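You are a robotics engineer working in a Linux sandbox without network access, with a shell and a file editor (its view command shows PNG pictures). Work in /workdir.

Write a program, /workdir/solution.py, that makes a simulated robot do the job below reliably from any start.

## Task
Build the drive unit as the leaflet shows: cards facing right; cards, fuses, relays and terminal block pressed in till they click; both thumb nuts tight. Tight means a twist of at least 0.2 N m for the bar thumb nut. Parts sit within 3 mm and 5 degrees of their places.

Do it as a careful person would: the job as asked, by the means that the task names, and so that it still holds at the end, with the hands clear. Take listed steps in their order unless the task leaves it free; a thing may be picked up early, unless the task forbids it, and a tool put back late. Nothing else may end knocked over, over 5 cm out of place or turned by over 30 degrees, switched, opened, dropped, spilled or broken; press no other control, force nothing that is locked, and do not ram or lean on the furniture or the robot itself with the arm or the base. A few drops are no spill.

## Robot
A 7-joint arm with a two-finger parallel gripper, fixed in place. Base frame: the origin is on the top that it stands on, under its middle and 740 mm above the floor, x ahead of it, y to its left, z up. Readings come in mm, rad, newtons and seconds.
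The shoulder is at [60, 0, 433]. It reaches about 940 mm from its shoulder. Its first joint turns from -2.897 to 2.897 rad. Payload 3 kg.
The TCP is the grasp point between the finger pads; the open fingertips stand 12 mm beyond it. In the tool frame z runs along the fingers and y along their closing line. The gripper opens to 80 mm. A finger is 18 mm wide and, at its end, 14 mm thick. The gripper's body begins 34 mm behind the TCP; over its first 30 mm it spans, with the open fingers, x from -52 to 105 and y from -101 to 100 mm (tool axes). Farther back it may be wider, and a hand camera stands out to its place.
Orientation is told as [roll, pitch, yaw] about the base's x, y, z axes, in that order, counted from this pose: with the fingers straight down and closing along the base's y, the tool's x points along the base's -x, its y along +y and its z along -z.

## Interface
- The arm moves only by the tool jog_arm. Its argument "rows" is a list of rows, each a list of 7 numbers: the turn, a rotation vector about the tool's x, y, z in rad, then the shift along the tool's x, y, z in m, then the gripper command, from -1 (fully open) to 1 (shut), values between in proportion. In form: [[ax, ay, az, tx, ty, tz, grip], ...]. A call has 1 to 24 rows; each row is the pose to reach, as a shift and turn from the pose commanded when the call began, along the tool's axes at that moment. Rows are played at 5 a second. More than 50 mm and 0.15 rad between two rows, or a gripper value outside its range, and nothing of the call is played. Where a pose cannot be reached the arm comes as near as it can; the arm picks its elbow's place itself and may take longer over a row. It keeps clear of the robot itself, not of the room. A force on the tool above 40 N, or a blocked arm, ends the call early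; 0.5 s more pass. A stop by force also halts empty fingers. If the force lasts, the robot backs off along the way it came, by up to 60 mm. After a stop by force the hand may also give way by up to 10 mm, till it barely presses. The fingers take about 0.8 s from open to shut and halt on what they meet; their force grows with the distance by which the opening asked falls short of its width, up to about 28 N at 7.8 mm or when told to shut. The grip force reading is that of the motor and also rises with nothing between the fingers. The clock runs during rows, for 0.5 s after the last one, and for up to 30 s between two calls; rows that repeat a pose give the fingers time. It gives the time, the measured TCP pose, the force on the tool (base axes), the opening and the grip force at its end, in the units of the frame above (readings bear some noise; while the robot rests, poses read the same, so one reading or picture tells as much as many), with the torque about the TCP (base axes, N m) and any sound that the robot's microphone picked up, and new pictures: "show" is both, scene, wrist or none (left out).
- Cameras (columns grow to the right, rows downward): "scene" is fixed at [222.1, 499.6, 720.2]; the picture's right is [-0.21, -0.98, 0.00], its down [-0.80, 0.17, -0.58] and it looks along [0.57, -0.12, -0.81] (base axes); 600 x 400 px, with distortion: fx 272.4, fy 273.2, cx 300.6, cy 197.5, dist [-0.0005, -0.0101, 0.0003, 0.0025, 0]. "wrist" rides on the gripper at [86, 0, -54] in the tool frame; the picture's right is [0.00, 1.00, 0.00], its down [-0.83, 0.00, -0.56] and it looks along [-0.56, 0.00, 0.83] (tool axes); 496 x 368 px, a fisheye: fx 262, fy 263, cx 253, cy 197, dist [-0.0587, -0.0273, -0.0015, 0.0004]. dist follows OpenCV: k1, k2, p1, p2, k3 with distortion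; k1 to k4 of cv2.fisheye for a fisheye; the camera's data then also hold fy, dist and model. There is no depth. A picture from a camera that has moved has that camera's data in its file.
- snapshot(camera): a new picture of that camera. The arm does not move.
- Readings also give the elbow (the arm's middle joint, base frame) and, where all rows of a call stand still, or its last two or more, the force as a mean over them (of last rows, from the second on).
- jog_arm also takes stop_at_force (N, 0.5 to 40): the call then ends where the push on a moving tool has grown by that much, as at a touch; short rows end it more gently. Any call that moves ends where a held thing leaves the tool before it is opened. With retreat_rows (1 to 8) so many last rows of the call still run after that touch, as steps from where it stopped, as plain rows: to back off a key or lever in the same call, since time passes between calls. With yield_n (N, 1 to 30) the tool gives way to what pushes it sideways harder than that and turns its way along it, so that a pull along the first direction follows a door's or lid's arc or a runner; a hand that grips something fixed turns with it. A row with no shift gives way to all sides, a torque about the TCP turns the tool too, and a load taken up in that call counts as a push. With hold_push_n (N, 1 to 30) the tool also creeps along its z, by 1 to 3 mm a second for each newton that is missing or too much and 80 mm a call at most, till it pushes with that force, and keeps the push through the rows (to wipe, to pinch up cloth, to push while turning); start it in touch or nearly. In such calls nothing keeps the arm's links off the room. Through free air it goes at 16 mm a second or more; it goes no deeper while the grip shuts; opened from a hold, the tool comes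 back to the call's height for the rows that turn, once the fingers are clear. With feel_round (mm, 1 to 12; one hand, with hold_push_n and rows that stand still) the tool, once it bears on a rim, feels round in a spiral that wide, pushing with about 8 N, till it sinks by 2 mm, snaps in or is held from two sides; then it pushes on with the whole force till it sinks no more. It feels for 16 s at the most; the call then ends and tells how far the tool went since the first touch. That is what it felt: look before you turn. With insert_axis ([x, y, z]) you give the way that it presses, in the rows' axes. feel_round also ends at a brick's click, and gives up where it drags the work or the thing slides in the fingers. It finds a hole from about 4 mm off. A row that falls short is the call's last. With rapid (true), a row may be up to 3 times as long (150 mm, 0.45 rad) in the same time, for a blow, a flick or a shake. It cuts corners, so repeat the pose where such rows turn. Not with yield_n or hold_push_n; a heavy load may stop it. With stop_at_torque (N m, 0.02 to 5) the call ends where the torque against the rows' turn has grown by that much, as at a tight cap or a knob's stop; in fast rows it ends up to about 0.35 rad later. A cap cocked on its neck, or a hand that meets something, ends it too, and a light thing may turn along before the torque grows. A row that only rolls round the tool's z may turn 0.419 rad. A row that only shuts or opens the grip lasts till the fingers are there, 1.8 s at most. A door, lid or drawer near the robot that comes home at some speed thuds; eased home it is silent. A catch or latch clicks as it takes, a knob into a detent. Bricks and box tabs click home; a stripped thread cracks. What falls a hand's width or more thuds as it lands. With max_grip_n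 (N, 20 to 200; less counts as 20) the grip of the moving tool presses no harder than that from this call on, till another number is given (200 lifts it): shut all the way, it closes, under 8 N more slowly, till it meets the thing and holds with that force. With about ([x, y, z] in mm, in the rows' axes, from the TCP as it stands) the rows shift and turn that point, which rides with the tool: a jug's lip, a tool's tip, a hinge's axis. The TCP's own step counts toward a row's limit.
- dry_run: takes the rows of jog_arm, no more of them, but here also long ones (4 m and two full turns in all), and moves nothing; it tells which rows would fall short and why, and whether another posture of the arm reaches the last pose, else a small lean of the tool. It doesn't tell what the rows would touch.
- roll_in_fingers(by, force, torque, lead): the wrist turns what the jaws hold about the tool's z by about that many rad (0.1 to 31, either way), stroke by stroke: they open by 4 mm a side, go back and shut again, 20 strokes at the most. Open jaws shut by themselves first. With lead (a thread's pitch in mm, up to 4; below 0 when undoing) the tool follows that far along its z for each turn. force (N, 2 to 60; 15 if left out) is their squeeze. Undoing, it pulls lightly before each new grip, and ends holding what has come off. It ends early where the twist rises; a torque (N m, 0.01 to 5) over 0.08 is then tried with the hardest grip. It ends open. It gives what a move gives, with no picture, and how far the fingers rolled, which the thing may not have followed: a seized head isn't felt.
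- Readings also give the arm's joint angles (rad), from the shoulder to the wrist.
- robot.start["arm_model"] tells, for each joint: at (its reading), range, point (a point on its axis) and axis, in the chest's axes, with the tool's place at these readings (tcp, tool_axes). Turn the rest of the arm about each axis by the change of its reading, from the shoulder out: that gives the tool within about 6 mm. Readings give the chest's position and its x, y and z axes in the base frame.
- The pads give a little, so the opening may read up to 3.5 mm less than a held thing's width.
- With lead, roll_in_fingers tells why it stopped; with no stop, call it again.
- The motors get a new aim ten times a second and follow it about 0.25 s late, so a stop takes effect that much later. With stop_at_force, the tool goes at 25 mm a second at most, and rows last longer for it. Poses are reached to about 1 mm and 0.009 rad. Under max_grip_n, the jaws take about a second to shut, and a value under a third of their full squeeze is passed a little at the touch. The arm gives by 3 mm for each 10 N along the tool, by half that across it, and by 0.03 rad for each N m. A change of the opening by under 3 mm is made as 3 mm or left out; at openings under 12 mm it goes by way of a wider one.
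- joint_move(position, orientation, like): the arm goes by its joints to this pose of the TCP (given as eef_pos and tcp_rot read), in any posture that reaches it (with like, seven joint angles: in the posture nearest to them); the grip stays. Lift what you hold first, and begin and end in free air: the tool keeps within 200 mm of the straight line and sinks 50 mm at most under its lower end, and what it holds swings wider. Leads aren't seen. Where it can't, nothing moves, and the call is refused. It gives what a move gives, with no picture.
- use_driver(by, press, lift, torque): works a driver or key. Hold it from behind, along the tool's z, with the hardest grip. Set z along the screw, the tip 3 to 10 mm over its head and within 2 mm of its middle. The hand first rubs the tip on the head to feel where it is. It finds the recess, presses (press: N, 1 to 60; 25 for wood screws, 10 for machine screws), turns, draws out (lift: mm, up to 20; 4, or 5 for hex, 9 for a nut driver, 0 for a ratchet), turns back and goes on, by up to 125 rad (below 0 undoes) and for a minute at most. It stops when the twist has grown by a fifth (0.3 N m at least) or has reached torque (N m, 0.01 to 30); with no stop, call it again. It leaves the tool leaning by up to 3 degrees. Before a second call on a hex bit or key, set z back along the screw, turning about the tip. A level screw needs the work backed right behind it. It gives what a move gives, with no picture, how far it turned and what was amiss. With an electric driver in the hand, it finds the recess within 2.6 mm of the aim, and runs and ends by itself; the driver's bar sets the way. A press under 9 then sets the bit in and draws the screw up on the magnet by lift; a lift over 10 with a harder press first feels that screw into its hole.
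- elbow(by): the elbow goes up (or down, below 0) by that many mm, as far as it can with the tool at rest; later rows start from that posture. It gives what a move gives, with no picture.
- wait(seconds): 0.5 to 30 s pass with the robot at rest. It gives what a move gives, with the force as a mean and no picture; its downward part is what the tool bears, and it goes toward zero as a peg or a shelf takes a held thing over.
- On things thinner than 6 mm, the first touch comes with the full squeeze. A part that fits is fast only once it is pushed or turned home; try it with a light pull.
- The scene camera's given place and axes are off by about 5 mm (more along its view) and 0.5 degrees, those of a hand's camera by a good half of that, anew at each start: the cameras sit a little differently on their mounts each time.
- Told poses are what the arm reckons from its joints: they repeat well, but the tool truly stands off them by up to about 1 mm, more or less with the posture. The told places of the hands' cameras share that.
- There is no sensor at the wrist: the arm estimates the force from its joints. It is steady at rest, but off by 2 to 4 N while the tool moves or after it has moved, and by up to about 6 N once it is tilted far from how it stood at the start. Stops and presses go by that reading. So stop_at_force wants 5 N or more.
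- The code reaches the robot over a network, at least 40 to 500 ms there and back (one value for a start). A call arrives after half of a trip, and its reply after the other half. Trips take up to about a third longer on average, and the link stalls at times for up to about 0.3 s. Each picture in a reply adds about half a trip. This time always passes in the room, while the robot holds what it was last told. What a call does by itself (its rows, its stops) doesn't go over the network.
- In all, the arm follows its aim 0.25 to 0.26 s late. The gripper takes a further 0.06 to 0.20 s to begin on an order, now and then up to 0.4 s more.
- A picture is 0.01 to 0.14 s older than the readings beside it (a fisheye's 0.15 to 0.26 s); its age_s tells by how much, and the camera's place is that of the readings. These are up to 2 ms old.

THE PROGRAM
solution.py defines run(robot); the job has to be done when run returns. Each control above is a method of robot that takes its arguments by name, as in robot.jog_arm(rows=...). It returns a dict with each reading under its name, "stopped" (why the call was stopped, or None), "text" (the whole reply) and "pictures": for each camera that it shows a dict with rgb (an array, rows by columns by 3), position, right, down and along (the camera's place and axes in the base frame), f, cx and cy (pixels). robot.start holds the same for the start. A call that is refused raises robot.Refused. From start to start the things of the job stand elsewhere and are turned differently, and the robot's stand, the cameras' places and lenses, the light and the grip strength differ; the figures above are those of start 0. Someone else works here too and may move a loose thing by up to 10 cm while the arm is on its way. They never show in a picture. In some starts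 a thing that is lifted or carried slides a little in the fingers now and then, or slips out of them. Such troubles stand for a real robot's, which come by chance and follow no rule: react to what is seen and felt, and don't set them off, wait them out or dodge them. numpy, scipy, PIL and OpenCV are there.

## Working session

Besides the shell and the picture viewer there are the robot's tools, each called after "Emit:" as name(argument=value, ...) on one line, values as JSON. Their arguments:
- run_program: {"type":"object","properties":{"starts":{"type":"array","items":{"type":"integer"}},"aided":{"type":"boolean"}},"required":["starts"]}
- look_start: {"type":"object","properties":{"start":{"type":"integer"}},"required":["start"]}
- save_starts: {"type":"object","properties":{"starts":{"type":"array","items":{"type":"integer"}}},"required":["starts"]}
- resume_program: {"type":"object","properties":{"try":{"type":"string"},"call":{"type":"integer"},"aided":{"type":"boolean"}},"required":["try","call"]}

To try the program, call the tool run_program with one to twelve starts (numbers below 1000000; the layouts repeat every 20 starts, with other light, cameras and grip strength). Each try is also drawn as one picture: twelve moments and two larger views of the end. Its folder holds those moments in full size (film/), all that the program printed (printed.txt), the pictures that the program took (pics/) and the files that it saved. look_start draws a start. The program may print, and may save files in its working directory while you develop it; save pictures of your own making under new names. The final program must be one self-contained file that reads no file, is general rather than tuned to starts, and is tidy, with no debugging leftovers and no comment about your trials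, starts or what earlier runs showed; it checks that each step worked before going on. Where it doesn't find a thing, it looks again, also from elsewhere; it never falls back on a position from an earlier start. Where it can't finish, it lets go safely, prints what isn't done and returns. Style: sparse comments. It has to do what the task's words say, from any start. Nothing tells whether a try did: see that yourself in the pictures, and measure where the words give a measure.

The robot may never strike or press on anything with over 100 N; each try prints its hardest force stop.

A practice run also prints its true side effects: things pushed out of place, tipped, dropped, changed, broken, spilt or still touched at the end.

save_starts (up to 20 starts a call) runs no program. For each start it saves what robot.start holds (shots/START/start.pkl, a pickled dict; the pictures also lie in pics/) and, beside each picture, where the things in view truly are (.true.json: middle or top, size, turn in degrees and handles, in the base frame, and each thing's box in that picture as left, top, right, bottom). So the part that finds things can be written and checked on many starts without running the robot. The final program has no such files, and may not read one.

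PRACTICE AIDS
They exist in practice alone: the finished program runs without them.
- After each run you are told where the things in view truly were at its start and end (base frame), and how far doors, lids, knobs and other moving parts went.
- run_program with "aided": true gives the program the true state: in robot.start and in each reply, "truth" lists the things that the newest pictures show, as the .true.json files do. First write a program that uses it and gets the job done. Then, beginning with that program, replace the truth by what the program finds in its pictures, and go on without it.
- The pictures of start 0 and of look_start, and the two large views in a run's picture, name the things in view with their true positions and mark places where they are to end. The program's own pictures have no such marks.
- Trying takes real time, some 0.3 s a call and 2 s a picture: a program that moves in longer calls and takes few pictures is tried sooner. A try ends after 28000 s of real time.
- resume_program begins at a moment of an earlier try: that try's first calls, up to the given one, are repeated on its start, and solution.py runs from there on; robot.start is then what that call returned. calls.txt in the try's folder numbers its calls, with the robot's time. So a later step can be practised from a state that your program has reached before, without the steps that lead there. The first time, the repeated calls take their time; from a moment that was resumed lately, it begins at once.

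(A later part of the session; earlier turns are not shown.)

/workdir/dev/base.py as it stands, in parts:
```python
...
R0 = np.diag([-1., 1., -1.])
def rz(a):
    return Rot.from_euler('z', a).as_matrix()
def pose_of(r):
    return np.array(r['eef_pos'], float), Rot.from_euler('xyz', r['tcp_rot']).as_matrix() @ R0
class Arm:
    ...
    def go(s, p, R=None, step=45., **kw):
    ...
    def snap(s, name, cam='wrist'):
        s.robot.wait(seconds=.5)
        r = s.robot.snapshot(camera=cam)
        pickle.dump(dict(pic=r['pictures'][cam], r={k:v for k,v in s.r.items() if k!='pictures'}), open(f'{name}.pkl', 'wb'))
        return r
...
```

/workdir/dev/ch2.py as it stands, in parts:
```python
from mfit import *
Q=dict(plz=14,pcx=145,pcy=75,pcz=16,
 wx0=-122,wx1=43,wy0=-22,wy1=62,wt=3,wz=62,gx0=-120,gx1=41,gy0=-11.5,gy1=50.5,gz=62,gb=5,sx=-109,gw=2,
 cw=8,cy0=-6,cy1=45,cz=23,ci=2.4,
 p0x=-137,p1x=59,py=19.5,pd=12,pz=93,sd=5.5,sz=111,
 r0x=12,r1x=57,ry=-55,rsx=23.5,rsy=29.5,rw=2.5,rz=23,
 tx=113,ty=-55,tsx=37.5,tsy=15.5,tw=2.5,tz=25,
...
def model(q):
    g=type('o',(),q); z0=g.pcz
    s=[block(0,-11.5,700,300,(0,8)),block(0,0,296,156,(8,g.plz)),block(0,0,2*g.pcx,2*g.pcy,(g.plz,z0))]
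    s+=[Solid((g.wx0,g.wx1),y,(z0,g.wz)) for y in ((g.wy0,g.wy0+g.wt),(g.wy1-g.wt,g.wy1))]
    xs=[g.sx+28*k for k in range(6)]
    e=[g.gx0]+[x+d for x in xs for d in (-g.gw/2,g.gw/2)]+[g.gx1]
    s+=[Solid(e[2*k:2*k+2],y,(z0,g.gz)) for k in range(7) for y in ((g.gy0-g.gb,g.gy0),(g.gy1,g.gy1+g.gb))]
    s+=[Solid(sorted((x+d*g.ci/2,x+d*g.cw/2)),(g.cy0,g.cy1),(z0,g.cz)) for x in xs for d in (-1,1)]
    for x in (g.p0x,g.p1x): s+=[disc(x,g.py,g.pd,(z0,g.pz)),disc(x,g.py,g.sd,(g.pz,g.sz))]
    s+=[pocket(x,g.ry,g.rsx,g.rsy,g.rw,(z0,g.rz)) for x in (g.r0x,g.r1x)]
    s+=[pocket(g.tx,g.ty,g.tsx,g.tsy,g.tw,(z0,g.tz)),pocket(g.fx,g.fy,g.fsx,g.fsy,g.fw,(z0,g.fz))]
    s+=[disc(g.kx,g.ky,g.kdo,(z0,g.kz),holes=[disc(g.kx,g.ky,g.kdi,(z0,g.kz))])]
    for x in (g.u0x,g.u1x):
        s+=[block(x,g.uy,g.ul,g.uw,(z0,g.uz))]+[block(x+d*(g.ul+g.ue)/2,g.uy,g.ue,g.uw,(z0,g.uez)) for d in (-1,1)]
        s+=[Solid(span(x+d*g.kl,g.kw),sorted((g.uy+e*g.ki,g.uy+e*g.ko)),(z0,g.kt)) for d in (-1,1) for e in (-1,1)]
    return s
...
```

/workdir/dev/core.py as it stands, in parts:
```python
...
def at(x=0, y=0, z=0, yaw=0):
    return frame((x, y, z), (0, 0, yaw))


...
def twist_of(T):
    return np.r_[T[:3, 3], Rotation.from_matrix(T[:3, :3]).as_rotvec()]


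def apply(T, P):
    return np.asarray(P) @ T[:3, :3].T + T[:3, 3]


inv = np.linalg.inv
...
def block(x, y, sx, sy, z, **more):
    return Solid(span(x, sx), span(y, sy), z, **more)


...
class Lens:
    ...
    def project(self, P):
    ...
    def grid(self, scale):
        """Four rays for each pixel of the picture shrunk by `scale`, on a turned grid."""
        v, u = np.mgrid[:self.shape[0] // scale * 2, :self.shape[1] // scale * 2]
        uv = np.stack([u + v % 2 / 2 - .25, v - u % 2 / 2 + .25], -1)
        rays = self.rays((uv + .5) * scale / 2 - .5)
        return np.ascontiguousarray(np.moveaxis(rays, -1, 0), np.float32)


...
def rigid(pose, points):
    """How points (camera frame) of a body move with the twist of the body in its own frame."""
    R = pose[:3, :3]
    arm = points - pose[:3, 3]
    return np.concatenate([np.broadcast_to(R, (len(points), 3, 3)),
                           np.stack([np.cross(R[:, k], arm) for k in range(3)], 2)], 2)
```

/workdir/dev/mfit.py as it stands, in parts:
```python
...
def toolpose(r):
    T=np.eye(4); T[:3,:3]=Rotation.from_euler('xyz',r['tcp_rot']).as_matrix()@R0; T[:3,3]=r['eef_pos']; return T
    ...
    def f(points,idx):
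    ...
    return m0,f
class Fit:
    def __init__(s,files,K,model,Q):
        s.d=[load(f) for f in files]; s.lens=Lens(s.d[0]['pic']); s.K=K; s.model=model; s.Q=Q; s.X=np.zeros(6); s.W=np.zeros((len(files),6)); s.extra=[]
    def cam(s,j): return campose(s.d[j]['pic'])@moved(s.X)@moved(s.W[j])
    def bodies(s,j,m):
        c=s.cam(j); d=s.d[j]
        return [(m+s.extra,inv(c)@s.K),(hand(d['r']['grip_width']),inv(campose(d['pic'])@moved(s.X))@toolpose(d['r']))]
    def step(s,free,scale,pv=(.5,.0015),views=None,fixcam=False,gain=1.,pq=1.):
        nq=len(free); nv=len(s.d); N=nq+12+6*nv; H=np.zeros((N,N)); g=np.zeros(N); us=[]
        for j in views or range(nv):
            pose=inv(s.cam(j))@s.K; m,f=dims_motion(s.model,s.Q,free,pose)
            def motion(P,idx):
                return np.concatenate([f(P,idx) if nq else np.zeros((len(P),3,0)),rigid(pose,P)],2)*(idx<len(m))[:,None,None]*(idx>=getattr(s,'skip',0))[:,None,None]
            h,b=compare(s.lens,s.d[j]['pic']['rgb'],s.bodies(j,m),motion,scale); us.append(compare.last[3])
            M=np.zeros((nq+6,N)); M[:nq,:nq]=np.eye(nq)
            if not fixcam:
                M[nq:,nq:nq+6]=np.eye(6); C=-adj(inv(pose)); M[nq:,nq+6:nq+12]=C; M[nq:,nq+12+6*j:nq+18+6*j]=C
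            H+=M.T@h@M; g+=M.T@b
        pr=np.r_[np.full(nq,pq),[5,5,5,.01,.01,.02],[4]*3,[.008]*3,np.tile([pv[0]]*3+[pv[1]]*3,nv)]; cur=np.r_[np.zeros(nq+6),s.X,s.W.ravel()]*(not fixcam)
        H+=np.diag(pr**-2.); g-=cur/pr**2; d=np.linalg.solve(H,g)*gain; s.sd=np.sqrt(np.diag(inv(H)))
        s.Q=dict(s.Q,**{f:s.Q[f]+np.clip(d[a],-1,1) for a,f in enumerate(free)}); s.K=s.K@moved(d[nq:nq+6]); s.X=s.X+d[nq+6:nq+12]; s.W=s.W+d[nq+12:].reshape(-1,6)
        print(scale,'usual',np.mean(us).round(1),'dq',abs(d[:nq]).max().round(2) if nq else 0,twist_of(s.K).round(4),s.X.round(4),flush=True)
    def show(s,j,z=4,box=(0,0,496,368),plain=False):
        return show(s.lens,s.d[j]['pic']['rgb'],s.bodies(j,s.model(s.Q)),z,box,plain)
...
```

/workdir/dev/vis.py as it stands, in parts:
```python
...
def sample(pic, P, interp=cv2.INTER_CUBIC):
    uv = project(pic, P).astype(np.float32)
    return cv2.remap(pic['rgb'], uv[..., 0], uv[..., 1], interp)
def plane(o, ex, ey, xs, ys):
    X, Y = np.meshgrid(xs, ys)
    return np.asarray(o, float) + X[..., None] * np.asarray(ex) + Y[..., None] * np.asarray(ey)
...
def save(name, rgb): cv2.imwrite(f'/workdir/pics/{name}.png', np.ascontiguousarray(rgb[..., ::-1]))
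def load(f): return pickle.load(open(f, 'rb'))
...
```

View /workdir/pics/a.png

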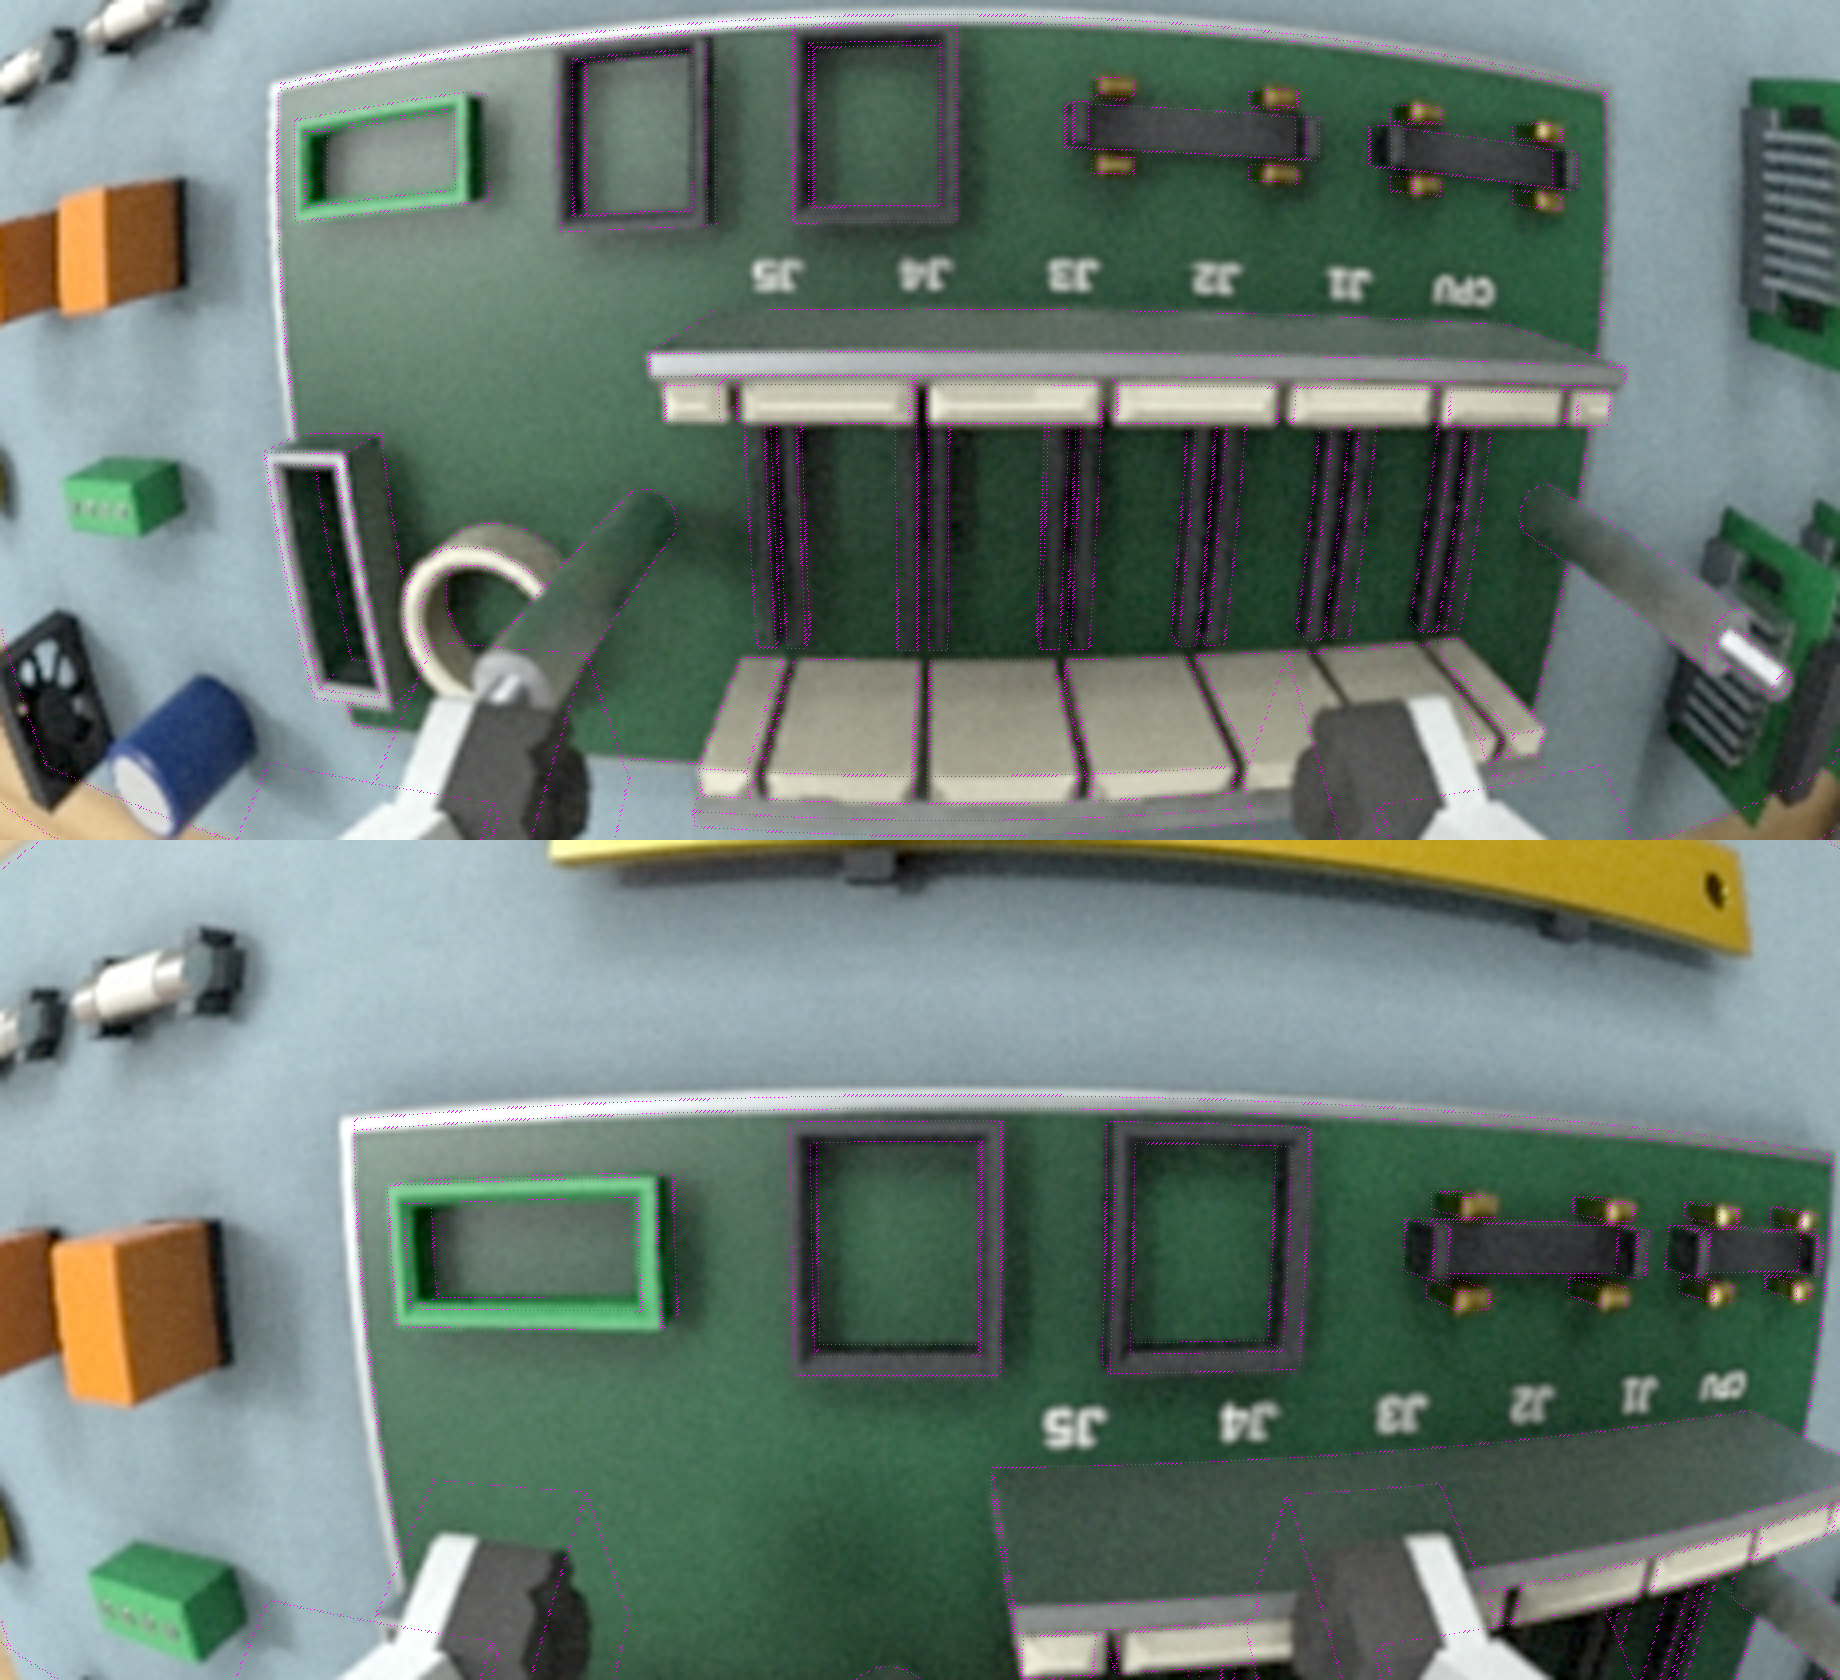

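```bash
cd /workdir/dev; export OMP_NUM_THREADS=1 OPENBLAS_NUM_THREADS=1; python3 - <<'EOF'
import re
s=open('mfit.py').read()
s=s.replace("s.extra=[]","s.extra=[]; s.L=np.zeros(5); s.pl=np.array([1e-5]*5)")
s=s.replace("N=nq+12+6*nv;","N=nq+12+6*nv+5; s.lens=lens_with(s.d[0]['pic'],s.L);")
s=s.replace("""return np.concatenate([f(P,idx) if nq else np.zeros((len(P),3,0)),rigid(pose,P)],2)*""","""return np.concatenate([f(P,idx) if nq else np.zeros((len(P),3,0)),rigid(pose,P),lens_motion(s.d[0]['pic'],s.L,P)],2)*""")
s=s.replace("M=np.zeros((nq+6,N)); M[:nq,:nq]=np.eye(nq)","M=np.zeros((nq+11,N)); M[:nq,:nq]=np.eye(nq); M[-5:,-5:]=np.eye(5)")
s=s.replace("M[nq:,","M[nq:nq+6,")
s=s.replace("nv)]; cur=np.r_[np.zeros(nq+6),s.X,s.W.ravel()]","nv),s.pl]; cur=np.r_[np.zeros(nq+6),s.X,s.W.ravel(),s.L]")
s=s.replace("s.W=s.W+d[nq+12:].reshape(-1,6)","s.W=s.W+d[nq+12:-5].reshape(-1,6); s.L=s.L+d[-5:]")
s=s.replace("twist_of(s.K).round(4),s.X.round(4),flush=True)","(twist_of(s.K)*U).round(1),(s.X*U).round(1),s.L.round(4),flush=True)")
s=s.replace("class Fit:","""U=np.array([1,1,1,1e3,1e3,1e3]); np.set_printoptions(suppress=True,linewidth=200)
def lens_with(pic,L):
    l=Lens(pic); l.f=l.f*(1+L[0])*[1,1+L[4]]; l.c=l.c+L[1:3]; l.k=l.k+[L[3],0,0,0,0,0,0,0,0]; Lens.grid.cache_clear(); return l
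def lens_motion(pic,L,P):
    def mk(L):
        l=Lens(pic); l.f=l.f*(1+L[0])*[1,1+L[4]]; l.c=l.c+L[1:3]; l.k=l.k+[L[3],0,0,0,0,0,0,0,0]; return l
    l=mk(L); u=l.project(P); A=np.stack([(l.project(P+e*.01)-u)/.01 for e in np.eye(3)],2)
    D=np.stack([(mk(L+e*1e-4).project(P)-u)/1e-4 for e in np.eye(5)],2)
    return A.transpose(0,2,1)@np.linalg.solve(A@A.transpose(0,2,1),D)
class Fit:""")
open('mfit.py','w').write(s)
s=open('ch2.py').read()
s=s.replace("block(0,0,296,156,(8,g.plz))","block(0,0,g.plx,g.ply,(8,g.plz))").replace("g.sx+28*k","g.sx+g.pitch/5*k").replace("Q=dict(plz","Q=dict(plx=296,ply=156,pitch=140,plz")
open('ch2.py','w').write(s)
EOF
cat > ch3.py <<'EOF'
from ch2 import *
import sys
F=Fit([f'../runs/005_start5/v{k:02d}.pkl' for k in (0,2,3,5,6,7,8,9,10,11,13,14,15,16)],at(505,-185.5,0),model,Q); F.skip=1
F.K,q,F.X,F.W=pickle.load(open('ch5.pkl','rb')); F.Q.update(q)
if sys.argv[1]=='1': F.pl=np.array([.02,3,3,.02,.01])
for sc in (2,2,2,1,1,1,1,1,1): F.step(list(Q),sc,pq=3)
print({k:round(float(v),2) for k,v in F.Q.items()}); print((F.W*U).round(1))
pickle.dump((F.K,F.Q,F.X,F.W,F.L),open(f'ch5_{sys.argv[1]}.pkl','wb'))
EOF
python3 ch3.py 0 > o0.txt & python3 ch3.py 1 > o1.txt; wait; cat o0.txt o1.txt
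```

```text
2 usual 27.4 dq 4.45 [ 504.5 -184.    -0.4    5.2    0.3    1.2] [-0.5 -0.1 -3.3  0.7 -3.   1.4] [-0. -0.  0. -0. -0.]
2 usual 26.4 dq 3.11 [ 504.7 -184.1   -0.6    5.4    0.     1.3] [-0.5  0.1 -2.9  2.1 -3.1  1.2] [-0. -0.  0. -0. -0.]
2 usual 24.1 dq 2.52 [ 504.7 -184.    -0.6    4.8    0.1    1.4] [-0.5  0.1 -2.8  2.1 -3.   1.1] [-0. -0.  0. -0.  0.]
1 usual 20.6 dq 1.24 [ 504.8 -184.2    0.2    3.2   -1.1    2.8] [-0.7  0.  -2.8  1.6 -2.3 -0.6] [-0.  0.  0. -0. -0.]
1 usual 16.2 dq 0.64 [ 504.8 -184.1    0.3    1.9   -1.6    2.9] [-0.7 -0.  -2.8  1.3 -2.2 -0.9] [-0.  0.  0. -0. -0.]
1 usual 15.4 dq 0.35 [ 504.8 -184.1    0.3    1.2   -1.7    3. ] [-0.7 -0.1 -2.9  1.1 -2.  -1.1] [-0.  0.  0. -0. -0.]
1 usual 15.1 dq 0.15 [ 504.8 -184.1    0.3    0.8   -1.7    3. ] [-0.7 -0.1 -2.9  1.  -1.9 -1.1] [-0.  0.  0. -0. -0.]
1 usual 15.0 dq 0.08 [ 504.8 -184.1    0.4    0.5   -1.7    2.8] [-0.7 -0.1 -3.   0.9 -1.9 -0.9] [-0.  0.  0. -0. -0.]
1 usual 14.9 dq 0.06 [ 504.8 -184.1    0.4    0.4   -1.7    2.7] [-0.7 -0.1 -3.   0.9 -2.  -0.9] [-0.  0.  0. -0. -0.]
{'plx': 295.72, 'ply': 155.51, 'pitch': 135.05, 'plz': 15.59, 'pcx': 143.91, 'pcy': 74.93, 'pcz': 18.36, 'wx0': -117.0, 'wx1': 42.09, 'wy0': -22.57, 'wy1': 58.7, 'wt': 3.31, 'wz': 63.78, 'gx0': -115.62, 'gx1': 40.79, 'gy0': -11.78, 'gy1': 47.89, 'gz': 61.55, 'gb': 5.68, 'sx': -104.9, 'gw': 2.5, 'cw': 8.97, 'cy0': -9.86, 'cy1': 41.97, 'cz': 25.84, 'ci': 2.81, 'p0x': -132.87, 'p1x': 58.06, 'py': 18.12, 'pd': 12.1, 'pz': 91.92, 'sd': 5.24, 'sz': 110.24, 'r0x': 11.88, 'r1x': 55.82, 'ry': -56.18, 'rsx': 22.99, 'rsy': 29.35, 'rw': 2.74, 'rz': 25.38, 'tx': 110.02, 'ty': -56.12, 'tsx': 37.91, 'tsy': 15.77, 'tw': 2.77, 'tz': 27.57, 'kx': 92.19, 'ky': 39.96, 'kdi': 31.28, 'kdo': 39.31, 'kz': 32.13, 'fx': 130.08, 'fy':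 29.95, 'fsx': 17.69, 'fsy': 52.65, 'fw': 2.48, 'fz': 34.53, 'u0x': -104.93, 'u1x': -44.87, 'uy': -56.13, 'ul': 40.18, 'uw': 7.99, 'uz': 22.12, 'ue': 2.53, 'uez': 28.56, 'kl': 15.02, 'kw': 5.91, 'ki': 5.48, 'ko': 8.41, 'kt': 28.89}
[[-0.1  0.3  0.4 -0.1 -0.3 -0.2]
 [-0.2 -0.4 -0.1 -1.6  0.9 -0.2]
 [-0.3  0.2  0.2  2.   0.6 -0.1]
 [ 0.   0.3 -0.2  0.6  1.  -0.5]
 [ 0.2 -0.2 -0.2  0.8 -0.4  0.4]
 [-0.2  0.1 -0.2  0.8  0.7  0.1]
 [ 0.3  0.5 -0.2  0.6 -0.2 -0.3]
 [ 0.1 -0.   0.4 -1.5 -1.4 -1.3]
 [-0.1 -0.2  0.7 -0.8 -0.4 -0.5]
 [ 0.1 -0.7  0.2 -0.8 -1.8  0.9]
 [ 0.1 -0.1 -0.1  1.7 -1.5  1.2]
 [-0.2  0.  -0.2  0.1  1.3  0.5]
 [ 0.   0.1 -0.2 -0.7  0.5  0.1]
 [ 0.2 -0.1 -0.4 -1.1  0.9 -0.1]]
2 usual 27.4 dq 4.37 [ 504.5 -184.    -0.4    5.3    0.4    1.2] [-0.5 -0.1 -3.2 -0.6 -4.   1.4] [-0.0003 -0.202   0.3155 -0.0008 -0.0001]
2 usual 26.1 dq 3.11 [ 504.6 -184.1   -0.7    5.4    0.     1.3] [-0.5  0.  -2.8  0.4 -3.2  1.2] [-0.0008 -0.0323  0.4192  0.0002  0.0001]
2 usual 24.1 dq 2.5 [ 504.7 -184.    -0.6    4.9    0.1    1.6] [-0.5  0.  -2.6  0.8 -3.5  1. ] [-0.001  -0.1105  0.3268  0.0007  0.0001]
1 usual 20.5 dq 1.19 [ 504.8 -184.2    0.2    3.2   -1.3    2.9] [-0.7 -0.  -2.9 -0.2 -1.6 -0.6] [ 0.001   0.1583  0.3992 -0.0008  0.0002]
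1 usual 16.2 dq 0.63 [ 504.8 -184.2    0.3    1.9   -1.7    2.8] [-0.7 -0.1 -3.2 -0.1 -1.1 -0.9] [ 0.002   0.2413  0.2824 -0.0016 -0.    ]
1 usual 15.3 dq 0.35 [ 504.8 -184.1    0.3    1.2   -1.8    3. ] [-0.8 -0.1 -3.3 -0.  -0.7 -1. ] [ 0.0023  0.3019  0.2145 -0.0017 -0.0001]
1 usual 15.1 dq 0.15 [ 504.8 -184.1    0.4    0.8   -1.8    3. ] [-0.8 -0.1 -3.3 -0.  -0.5 -1. ] [ 0.0023  0.3085  0.1952 -0.0016 -0.0002]
1 usual 15.0 dq 0.08 [ 504.8 -184.1    0.4    0.5   -1.8    2.8] [-0.8 -0.1 -3.3 -0.1 -0.5 -0.9] [ 0.0023  0.3192  0.196  -0.0016 -0.0002]
1 usual 14.9 dq 0.06 [ 504.8 -184.1    0.5    0.4   -1.8    2.8] [-0.8 -0.1 -3.4 -0.3 -0.5 -0.8] [ 0.0022  0.3205  0.2202 -0.0016 -0.0002]
{'plx': 295.61, 'ply': 155.46, 'pitch': 135.02, 'plz': 15.59, 'pcx': 143.86, 'pcy': 74.91, 'pcz': 18.36, 'wx0': -116.97, 'wx1': 42.1, 'wy0': -22.56, 'wy1': 58.71, 'wt': 3.31, 'wz': 63.82, 'gx0': -115.58, 'gx1': 40.79, 'gy0': -11.77, 'gy1': 47.89, 'gz': 61.58, 'gb': 5.69, 'sx': -104.87, 'gw': 2.5, 'cw': 8.96, 'cy0': -9.86, 'cy1': 41.98, 'cz': 25.83, 'ci': 2.8, 'p0x': -132.84, 'p1x': 58.07, 'py': 18.12, 'pd': 12.1, 'pz': 91.97, 'sd': 5.24, 'sz': 110.32, 'r0x': 11.89, 'r1x': 55.81, 'ry': -56.16, 'rsx': 22.99, 'rsy': 29.34, 'rw': 2.75, 'rz': 25.39, 'tx': 109.99, 'ty': -56.1, 'tsx': 37.88, 'tsy': 15.77, 'tw': 2.78, 'tz': 27.57, 'kx': 92.16, 'ky': 39.95, 'kdi': 31.26, 'kdo': 39.3, 'kz': 32.15, 'fx': 130.05, 'fy': 29.94, 'fsx': 17.69, 'fsy': 52.62, 'fw': 2.48, 'fz': 34.56, 'u0x': -104.91, 'u1x': -44.86, 'uy': -56.12, 'ul': 40.18, 'uw': 7.99, 'uz': 22.13, 'ue': 2.52, 'uez': 28.56, 'kl': 15.01, 'kw': 5.91, 'ki': 5.47, 'ko': 8.41, 'kt': 28.9}
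[[-0.1  0.3  0.4  0.1 -0.1  0.1]
 [-0.2 -0.3 -0.1 -1.5  0.8 -0.3]
 [-0.3  0.2  0.1  2.1  0.5 -0.3]
 [ 0.   0.3 -0.2  0.7  0.8 -0.3]
 [ 0.2 -0.2 -0.2  0.9 -0.5  0.1]
 [-0.1  0.1 -0.2  0.8  0.5  0. ]
 [ 0.3  0.5 -0.2  0.7 -0.1 -0.2]
 [ 0.1 -0.   0.4 -1.5 -1.2 -1.2]
 [-0.1 -0.2  0.7 -0.9 -0.6 -0.7]
 [ 0.1 -0.7  0.3 -1.1 -1.8  0.6]
 [ 0.1 -0.1 -0.1  1.7 -1.5  1.1]
 [-0.1 -0.  -0.1 -0.1  1.5  0.7]
 [ 0.   0.1 -0.3 -0.7  0.4  0.1]
 [ 0.2 -0.1 -0.4 -1.4  1.3  0.1]]
```

```bash
cd /workdir; cat > dev/e4.py <<'EOF'
def run(robot):
    a = Arm(robot)
    sc = robot.start['pictures']['scene']
    a.go([a.p[0], a.p[1], 420]); a.go([400,-200,450])
    def jm(p, R):
        try:
            a.r = robot.joint_move(position=[float(v) for v in p], orientation=[float(v) for v in Rot.from_matrix(R @ R0).as_euler('xyz')])
            a.p, a.R = pose_of(a.r); print(a.r['joint angles'], a.r['stopped']); return True
        except robot.Refused as e: print('refused', e); return False
    r, d, al = sc['right'], sc['down'], sc['along']
    k = 0
    for y, g in ((al, -1), (r, -1), (r, .7), (-al, 0.7)):
        R = np.stack([np.cross(y, d), y, d], 1); R = Rot.from_matrix(R).as_matrix()
        if jm(sc['position'] + al * 300 + d * 70, R):
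            a.g = g; a.go(a.p); a.go(a.p); a.snap(f'h{k}', 'scene'); a.snap(f'hw{k}')
        k += 1
    K = rz(np.radians(45)); o = np.array([452.3, 261.7, 0])
    a.g = -1
    jm([450, -100, 400], R0); a.go(o + [0,0,330], K @ R0)
    k = 0
    def view(tx, ty, yaw, z, off=30):
        nonlocal k
        R = K @ rz(np.radians(yaw)) @ R0
        p = o + K @ np.array([tx, ty, z]) - R @ np.array([off, 0, 0])
        a.go([a.p[0], a.p[1], max(a.p[2], 150)]); a.go([p[0], p[1], max(p[2], 150)], R); a.go(p)
        a.snap(f'v{k:02d}'); print(k, a.r['eef_pos'], a.p.round(1), a.r['joint angles']); k += 1
    view(-207,-57,90,105,0); view(-235,-57,90,105,0); view(-207,-57,160,110,-10); view(-207,-57,120,105,0);view(-207,-57,30,105,-10)
    view(-310,58,90,105,0); view(-285,58,90,105,0); view(-290,58,150,105,0);view(-300,-57,150,105,0)
    view(0,-124,0,100); view(-100,-124,90,70); view(100,-124,90,70)
    view(200,-107,0,60); view(200,-107,90,50); view(230,-80,150,70); view(225,-47,90,80); view(215,18,0,80); view(280,88,0,90,0); view(280,88,90,90,0); view(250,60,160,90); view(315,-15,0,60)
EOF
cat dev/base.py dev/e4.py > solution.py
```

```text
(no output)
```

Emit:
run_program(starts=[16])

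```text
start 16: the program ran to its end; ended at 186 s after 137 calls; force stops 0; side effects: none; picture: runs/006_start16/film.png
truly, at the start (base frame, mm): smoothing capacitor middle [535.0, 469.0, 32.0], turned 45.0 degrees; cooling fan middle [588.0, 522.0, 33.0], turned 45.0 degrees; card clamp bar middle [540.0, 174.0, 20.0], turned 45.0 degrees; cartridge fuse middle [670.0, 327.0, 21.0], turned 45.0 degrees; cartridge fuse middle [716.0, 373.0, 21.0], turned 45.0 degrees; brake relay middle [624.0, 366.0, 26.0], turned 45.0 degrees; brake relay middle [666.0, 409.0, 26.0], turned 45.0 degrees; terminal block middle [592.0, 426.0, 20.0], turned 45.0 degrees; processor card middle [189.0, 81.0, 44.0], turned 45.0 degrees; axis driver card middle [229.0, 120.0, 44.0], turned 45.0 degrees; axis driver card middle [265.0, 156.0, 44.0], turned 45.0 degrees; axis driver card middle [273.0, 2.0, 44.0], turned 45.0 degrees; axis driver card middle [310.0, 38.0, 44.0], turned 45.0 degrees; axis driver card middle [347.0, 75.0, 44.0], turned 45.0 degrees; bar thumb nut middle [709.0, 451.0, 16.0], turned 45.0 degrees; bar thumb nut middle [663.0, 497.0, 16.0], turned 45.0 degrees
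truly, at the end (base frame, mm): card clamp bar middle [540.0, 174.0, 20.0], turned 45.0 degrees; cartridge fuse middle [670.0, 327.0, 21.0], turned 45.0 degrees; cartridge fuse middle [716.0, 373.0, 21.0], turned 45.0 degrees; brake relay middle [624.0, 366.0, 26.0], turned 45.0 degrees; brake relay middle [666.0, 409.0, 26.0], turned 45.0 degrees; terminal block middle [592.0, 426.0, 20.0], turned 45.0 degrees; processor card middle [189.0, 81.0, 44.0], turned 45.0 degrees; axis driver card middle [229.0, 120.0, 44.0], turned 45.0 degrees; axis driver card middle [265.0, 156.0, 44.0], turned 45.0 degrees; axis driver card middle [273.0, 2.0, 44.0], turned 45.0 degrees; axis driver card middle [310.0, 38.0, 44.0], turned 45.0 degrees; axis driver card middle [347.0, 75.0, 44.0], turned 45.0 degrees; bar thumb nut middle [709.0, 451.0, 16.0], turned 45.0 degrees; bar thumb nut middle [663.0, 497.0, 16.0], turned 45.0 degrees
[-0.471, -0.565, -0.286, 2.676, -1.159, 1.049, 0.295] None
[-1.529, -0.714, 0.668, 2.756, -0.532, 0.592, 1.454] None
[-1.527, -0.714, 0.668, 2.756, -0.532, 0.592, 1.452] None
[-0.372, -0.578, -0.368, 2.67, -1.194, 1.098, -2.82] None
[-1.37, -0.792, 1.018, 2.525, 0.705, 1.208, -0.813] None
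0 [346.2, 74.3, 103.9] [346.2  75.  105. ] [-1.742, -0.541, 2.393, 2.761, 1.665, 0.356, -3.302]
1 [326.6, 55.2, 105.3] [326.4  55.2 105. ] [-1.71, -0.541, 2.354, 2.813, 1.756, 0.375, -3.405]
2 [355.1, 79.8, 151.4] [355.3  79.2 110. ] [-2.457, -0.127, 2.864, 2.965, 0.473, 0.059, -3.641]
3 [346.0, 75.1, 146.8] [346.2  75.  105. ] [-2.279, -0.157, 2.77, 2.948, 0.824, 0.077, -3.213]
4 [343.8, 65.8, 173.3] [343.6  65.4 105. ] [-1.857, 0.051, 1.969, 3.03, -0.375, 0.145, -0.826]
5 [333.2, 67.4, 177.1] [192.1  83.5 105. ] [-1.838, 0.138, 1.848, 3.03, -0.738, 0.206, -0.639]
6 [357.7, 62.0, 177.7] [209.8 101.2 105. ] [-1.634, 0.094, 1.684, 2.985, -0.522, 0.197, -0.815]
7 [352.9, 63.0, 177.3] [206.2  97.7 105. ] [-1.641, 0.112, 1.665, 2.991, -0.627, 0.195, -1.787]
8 [340.2, 18.8, 178.5] [280.5   9.3 105. ] [-2.047, 0.147, 1.874, 3.033, -0.756, 0.206, -1.857]
9 [652.0, -108.6, 175.2] [561.2 195.2 100. ] [-2.433, -0.871, 2.206, 1.95, 0.949, 0.841, -0.576]
10 [529.8, -54.3, 144.1] [448.1 124.5  70. ] [-2.41, -0.548, 2.421, 2.4, 0.859, 0.464, -2.105]
11 [726.6, -91.6, 144.3] [589.5 265.9  70. ] [-2.58, -1.044, 2.302, 1.625, 0.93, 0.922, -2.019]
12 [845.8, -126.4, 175.8] [690.6 348.7  60. ] [-2.861, -1.634, 1.606, 0.735, 1.583, 1.494, -0.316]
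13 [819.9, -93.2, 164.4] [648.2 348.7  50. ] [-2.637, -1.55, 1.768, 1.063, 1.456, 1.401, -1.977]
14 [825.9, -81.5, 185.2] [642.5 360.   70. ] [-2.642, -1.503, 1.792, 1.038, 1.398, 1.41, -2.998]
15 [852.9, -36.7, 195.0] [623.4 408.8  80. ] [-2.731, -1.522, 1.785, 0.782, 1.379, 1.45, -1.789]
16 [866.4, -16.1, 195.1] [612.8 447.7  80. ] [-2.878, -1.56, 1.782, 0.483, 1.368, 1.471, -0.658]
17 [865.5, 61.9, 203.9] [588.1 521.9  90. ] [-2.801, -1.532, 1.859, 0.457, 1.286, 1.468, -0.548]
18 [866.5, 61.3, 204.4] [588.1 521.9  90. ] [-2.808, -1.51, 1.946, 0.461, 1.201, 1.445, -2.115]
19 [820.9, 20.1, 204.5] [559.5 468.2  90. ] [-2.512, -1.299, 2.033, 1.14, 1.112, 1.274, -3.625]
20 [867.7, 11.8, 175.0] [706.9 495.   60. ] [-2.876, -1.536, 2.016, 0.459, 1.147, 1.391, -2.47]
```

```bash
cd /workdir/dev; cat > hv.py <<'EOF'
from mfit import *
import vis
D='../runs/006_start16/'
out=[]
for k,(ax) in ((0,0),(1,1),(2,1)):
    d=load(D+f'h{k}.pkl'); T=toolpose(d['r'])
    xs=np.arange(-125,125,.4); zs=np.arange(-230,30,.4)
    im=vis.sample(d['pic'],vis.plane(T[:3,3],T[:3,ax],T[:3,2],xs,zs))
    print(apply(inv(T),d['pic']['position']),d['r']['grip_width'])
    out.append(vis.grid(im,xs,zs))
save('a',np.hstack(out))
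EOF
python3 hv.py
```

```text
[   0.65922675 -300.2227434   -69.79598673] 80.1
[-299.96814526    0.44471635  -70.00145755] 80.1
[-300.04220775    0.44498512  -70.06864888] 11.9
```

View /workdir/pics/a.png

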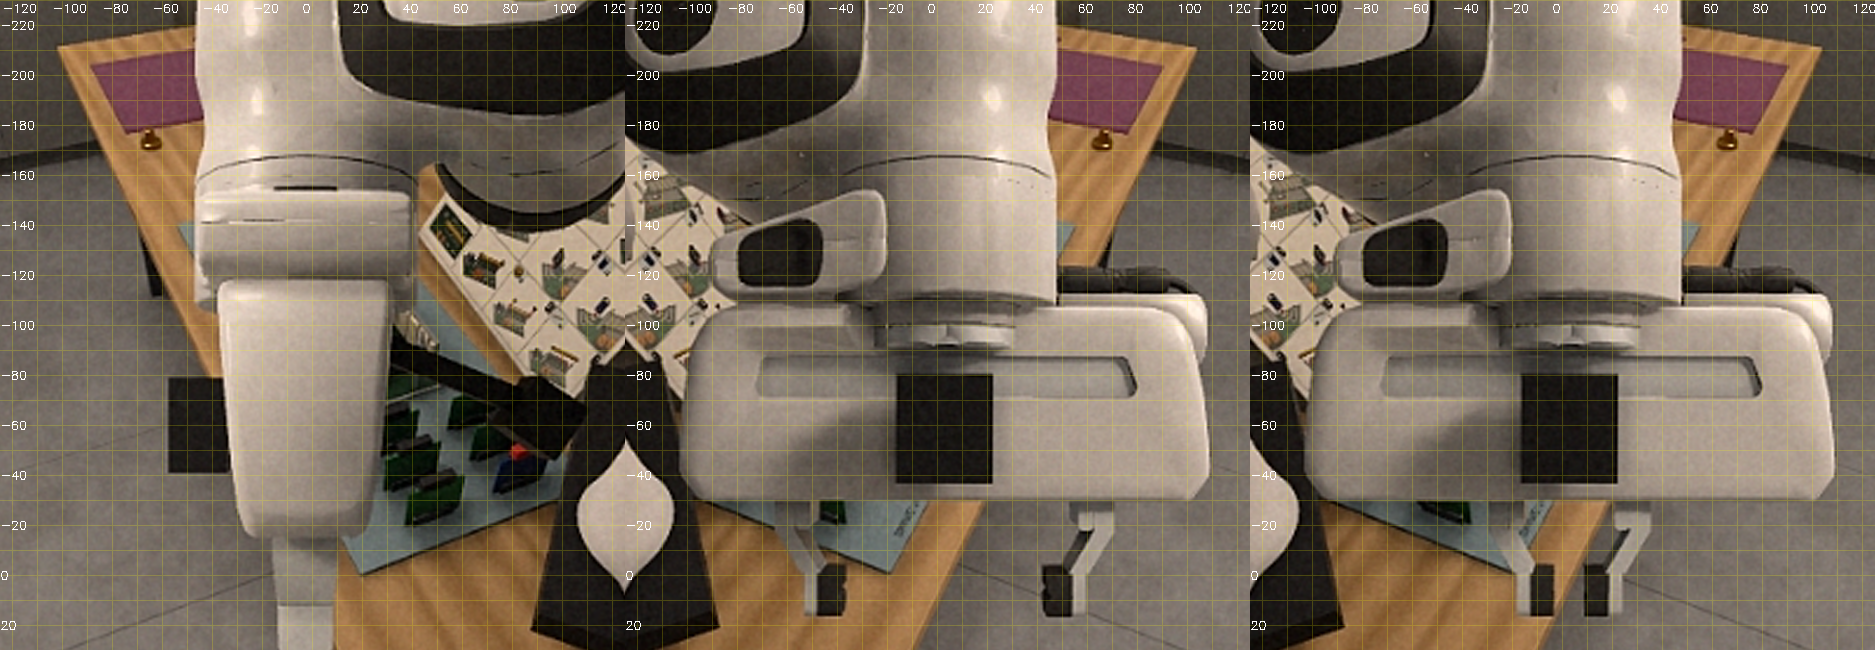

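```bash
cd /workdir; cat > dev/e5.py <<'EOF'
def run(robot):
    a = Arm(robot)
    K = rz(np.radians(45)); o = np.array([452.3, 261.7, 0])
    a.go([a.p[0], a.p[1], 330]); a.go(o + [0,0,330], K @ R0)
    k = 0
    def view(tx, ty, yaw, z, off=30):
        nonlocal k
        R = K @ rz(np.radians(yaw)) @ R0
        p = o + K @ np.array([tx, ty, z]) - R @ np.array([off, 0, 0])
        for q, Q in (([a.p[0], a.p[1], max(a.p[2], 160)], a.R), ([p[0], p[1], max(p[2], 160)], R), (p, R)):
            a.go(q, Q)
            if np.linalg.norm(a.p - a.r['eef_pos']) > 3: print(a.r['text'][:300]); a.p, a.R = pose_of(a.r)
        a.snap(f'v{k:02d}'); print(k, a.r['eef_pos'], p.round(1), a.r['joint angles']); k += 1
    view(0,-124,0,100); view(-100,-124,90,70); view(100,-124,90,70)
    view(200,-107,0,60); view(200,-107,90,50); view(230,-80,150,70); view(225,-47,90,80); view(215,18,0,80); view(240,88,0,90,0); view(260,88,90,90,0); view(250,60,160,90); view(270,-15,0,60)
    view(-207,-57,90,105,0); view(-235,-57,90,105,0); view(-207,-57,160,110,-10); view(-207,-57,120,105,0);view(-207,-57,30,105,-10)
    view(-207,58,30,110,0);view(-207,58,90,110,0)
    a.go(o + K @ np.array([-200, 0, 170]), K @ rz(np.radians(90)) @ R0)
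    print(a.r['joint angles'])
    for (x,y) in ((-314,58),(-259,58),(-311,-57)):
      for yaw in (0, 90, 179, -89):
        R = K @ rz(np.radians(yaw)) @ R0
        rows = []
        for z in (170, 80):
            p = o + K @ np.array([x, y, z])
            rows.append([*map(float,Rot.from_matrix(a.R.T@R).as_rotvec()), *map(float,a.R.T@(p-a.p)/1000), -1])
        print(x, y, yaw, robot.dry_run(rows=rows)['text'])
    view(-270,58,90,110,0); view(-270,58,150,110,0); view(-300,58,170,110,0)
EOF
cat dev/base.py dev/e5.py > solution.py
```

```text
(no output)
```

Emit:
run_program(starts=[2], aided=true)

```text
start 2: the program ran to its end; ended at 146 s after 125 calls; force stops 0; side effects: none; picture: runs/007_start2/film.png
truly, at the start (base frame, mm): smoothing capacitor middle [535.0, 469.0, 32.0], turned 45.0 degrees; cooling fan middle [588.0, 522.0, 33.0], turned 45.0 degrees; card clamp bar middle [540.0, 174.0, 20.0], turned 45.0 degrees; cartridge fuse middle [670.0, 327.0, 21.0], turned 45.0 degrees; cartridge fuse middle [716.0, 373.0, 21.0], turned 45.0 degrees; brake relay middle [624.0, 366.0, 26.0], turned 45.0 degrees; brake relay middle [666.0, 409.0, 26.0], turned 45.0 degrees; terminal block middle [592.0, 426.0, 20.0], turned 45.0 degrees; processor card middle [189.0, 81.0, 44.0], turned 45.0 degrees; axis driver card middle [229.0, 120.0, 44.0], turned 45.0 degrees; axis driver card middle [265.0, 156.0, 44.0], turned 45.0 degrees; axis driver card middle [273.0, 2.0, 44.0], turned 45.0 degrees; axis driver card middle [310.0, 38.0, 44.0], turned 45.0 degrees; axis driver card middle [347.0, 75.0, 44.0], turned 45.0 degrees; bar thumb nut middle [709.0, 451.0, 16.0], turned 45.0 degrees; bar thumb nut middle [663.0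, 497.0, 16.0], turned 45.0 degrees
truly, at the end (base frame, mm): smoothing capacitor middle [535.0, 469.0, 32.0], turned 45.0 degrees; cooling fan middle [588.0, 522.0, 33.0], turned 45.0 degrees; card clamp bar middle [540.0, 174.0, 20.0], turned 45.0 degrees; brake relay middle [624.0, 366.0, 26.0], turned 45.0 degrees; brake relay middle [666.0, 409.0, 26.0], turned 45.0 degrees; terminal block middle [592.0, 426.0, 20.0], turned 45.0 degrees; processor card middle [189.0, 81.0, 44.0], turned 45.0 degrees; axis driver card middle [229.0, 120.0, 44.0], turned 45.0 degrees; axis driver card middle [265.0, 156.0, 44.0], turned 45.0 degrees; axis driver card middle [273.0, 2.0, 44.0], turned 45.0 degrees; axis driver card middle [310.0, 38.0, 44.0], turned 45.0 degrees; axis driver card middle [347.0, 75.0, 44.0], turned 45.0 degrees; bar thumb nut middle [709.0, 451.0, 16.0], turned 45.0 degrees; bar thumb nut middle [663.0, 497.0, 16.0], turned 45.0 degrees; drive unit chassis middle [453.0, 262.0, 60.0], turned 45.0 degrees; drive kit board middle [461.0, 253.0, 12.0], turned 45.0 degrees
0 rad; another posture of the arm reaches the last pose)
-311 -57 179 would fall short: row 1, 2 (row 1: joint 4, 7 at its end (1 is at the shoulder); short by 73.0 mm and 0.908 rad; another posture of the arm reaches the last pose)
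-311 -57 -89 would fall short: row 1, 2 (row 1: joint 4 at its end (1 is at the shoulder); short by 71.0 mm and 1.763 rad; another posture of the arm reaches the last pose)
time: 135.1
eef_pos: [272.8, 117.1, 165.4]
tcp_rot: [0.002, 0.0, 2.354]
ft_force: [-0.4, -1.0, 2.1]
ft_torque: [0.23, 0.07, -0.12]
grip_width: 80.0
finger_force: 0.0
joint angles: [2.487, 0.597, -1.452, 3.032, 1.524, 0.593, -2.808]
elbow: [-37.8, 177.9, 689.0]
out of reach, approached as far as the 
time: 136.0
eef_pos: [272.9, 117.1, 165.3]
tcp_rot: [0.002, 0.0, 2.354]
ft_force: [-0.5, -0.9, 2.2]
ft_torque: [0.24, 0.07, -0.13]
grip_width: 80.0
finger_force: 0.1
joint angles: [2.487, 0.597, -1.452, 3.03, 1.524, 0.593, -2.808]
elbow: [-37.0, 178.3, 689.3]
out of reach, approached as far as the a
19 [272.9, 117.1, 165.3] [220.4 111.8 110. ] [2.487, 0.597, -1.452, 3.03, 1.524, 0.593, -2.808]
time: 139.4
eef_pos: [272.9, 117.1, 165.3]
tcp_rot: [0.002, 0.0, 2.354]
ft_force: [-0.4, -1.0, 2.2]
ft_torque: [0.24, 0.06, -0.13]
grip_width: 80.0
finger_force: 0.0
joint angles: [2.487, 0.597, -1.452, 3.03, 1.524, 0.593, -2.808]
elbow: [-37.0, 178.3, 689.3]
out of reach, approached as far as the a
time: 140.3
eef_pos: [272.9, 117.1, 165.3]
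tcp_rot: [0.002, 0.0, 2.354]
ft_force: [-0.3, -1.0, 2.1]
ft_torque: [0.24, 0.08, -0.13]
grip_width: 80.0
finger_force: 0.1
joint angles: [2.487, 0.597, -1.452, 3.03, 1.524, 0.593, -2.808]
elbow: [-37.0, 178.3, 689.3]
out of reach, approached as far as the a
20 [272.9, 117.1, 165.3] [220.4 111.8 110. ] [2.487, 0.597, -1.452, 3.03, 1.524, 0.593, -2.808]
time: 143.7
eef_pos: [272.9, 117.1, 165.3]
tcp_rot: [0.002, 0.0, 2.354]
ft_force: [-0.5, -0.9, 2.1]
ft_torque: [0.23, 0.07, -0.13]
grip_width: 80.0
finger_force: 0.0
joint angles: [2.487, 0.597, -1.452, 3.03, 1.524, 0.593, -2.808]
elbow: [-37.0, 178.3, 689.3]
out of reach, approached as far as the a
time: 144.6
eef_pos: [272.9, 117.1, 165.3]
tcp_rot: [0.002, 0.0, 2.354]
ft_force: [-0.4, -1.0, 2.2]
ft_torque: [0.23, 0.07, -0.13]
grip_width: 80.0
finger_force: 0.0
joint angles: [2.487, 0.597, -1.452, 3.03, 1.524, 0.593, -2.808]
elbow: [-37.0, 178.3, 689.3]
out of reach, approached as far as the a
21 [272.9, 117.1, 165.3] [199.2  90.6 110. ] [2.487, 0.597, -1.452, 3.03, 1.524, 0.593, -2.808]
```

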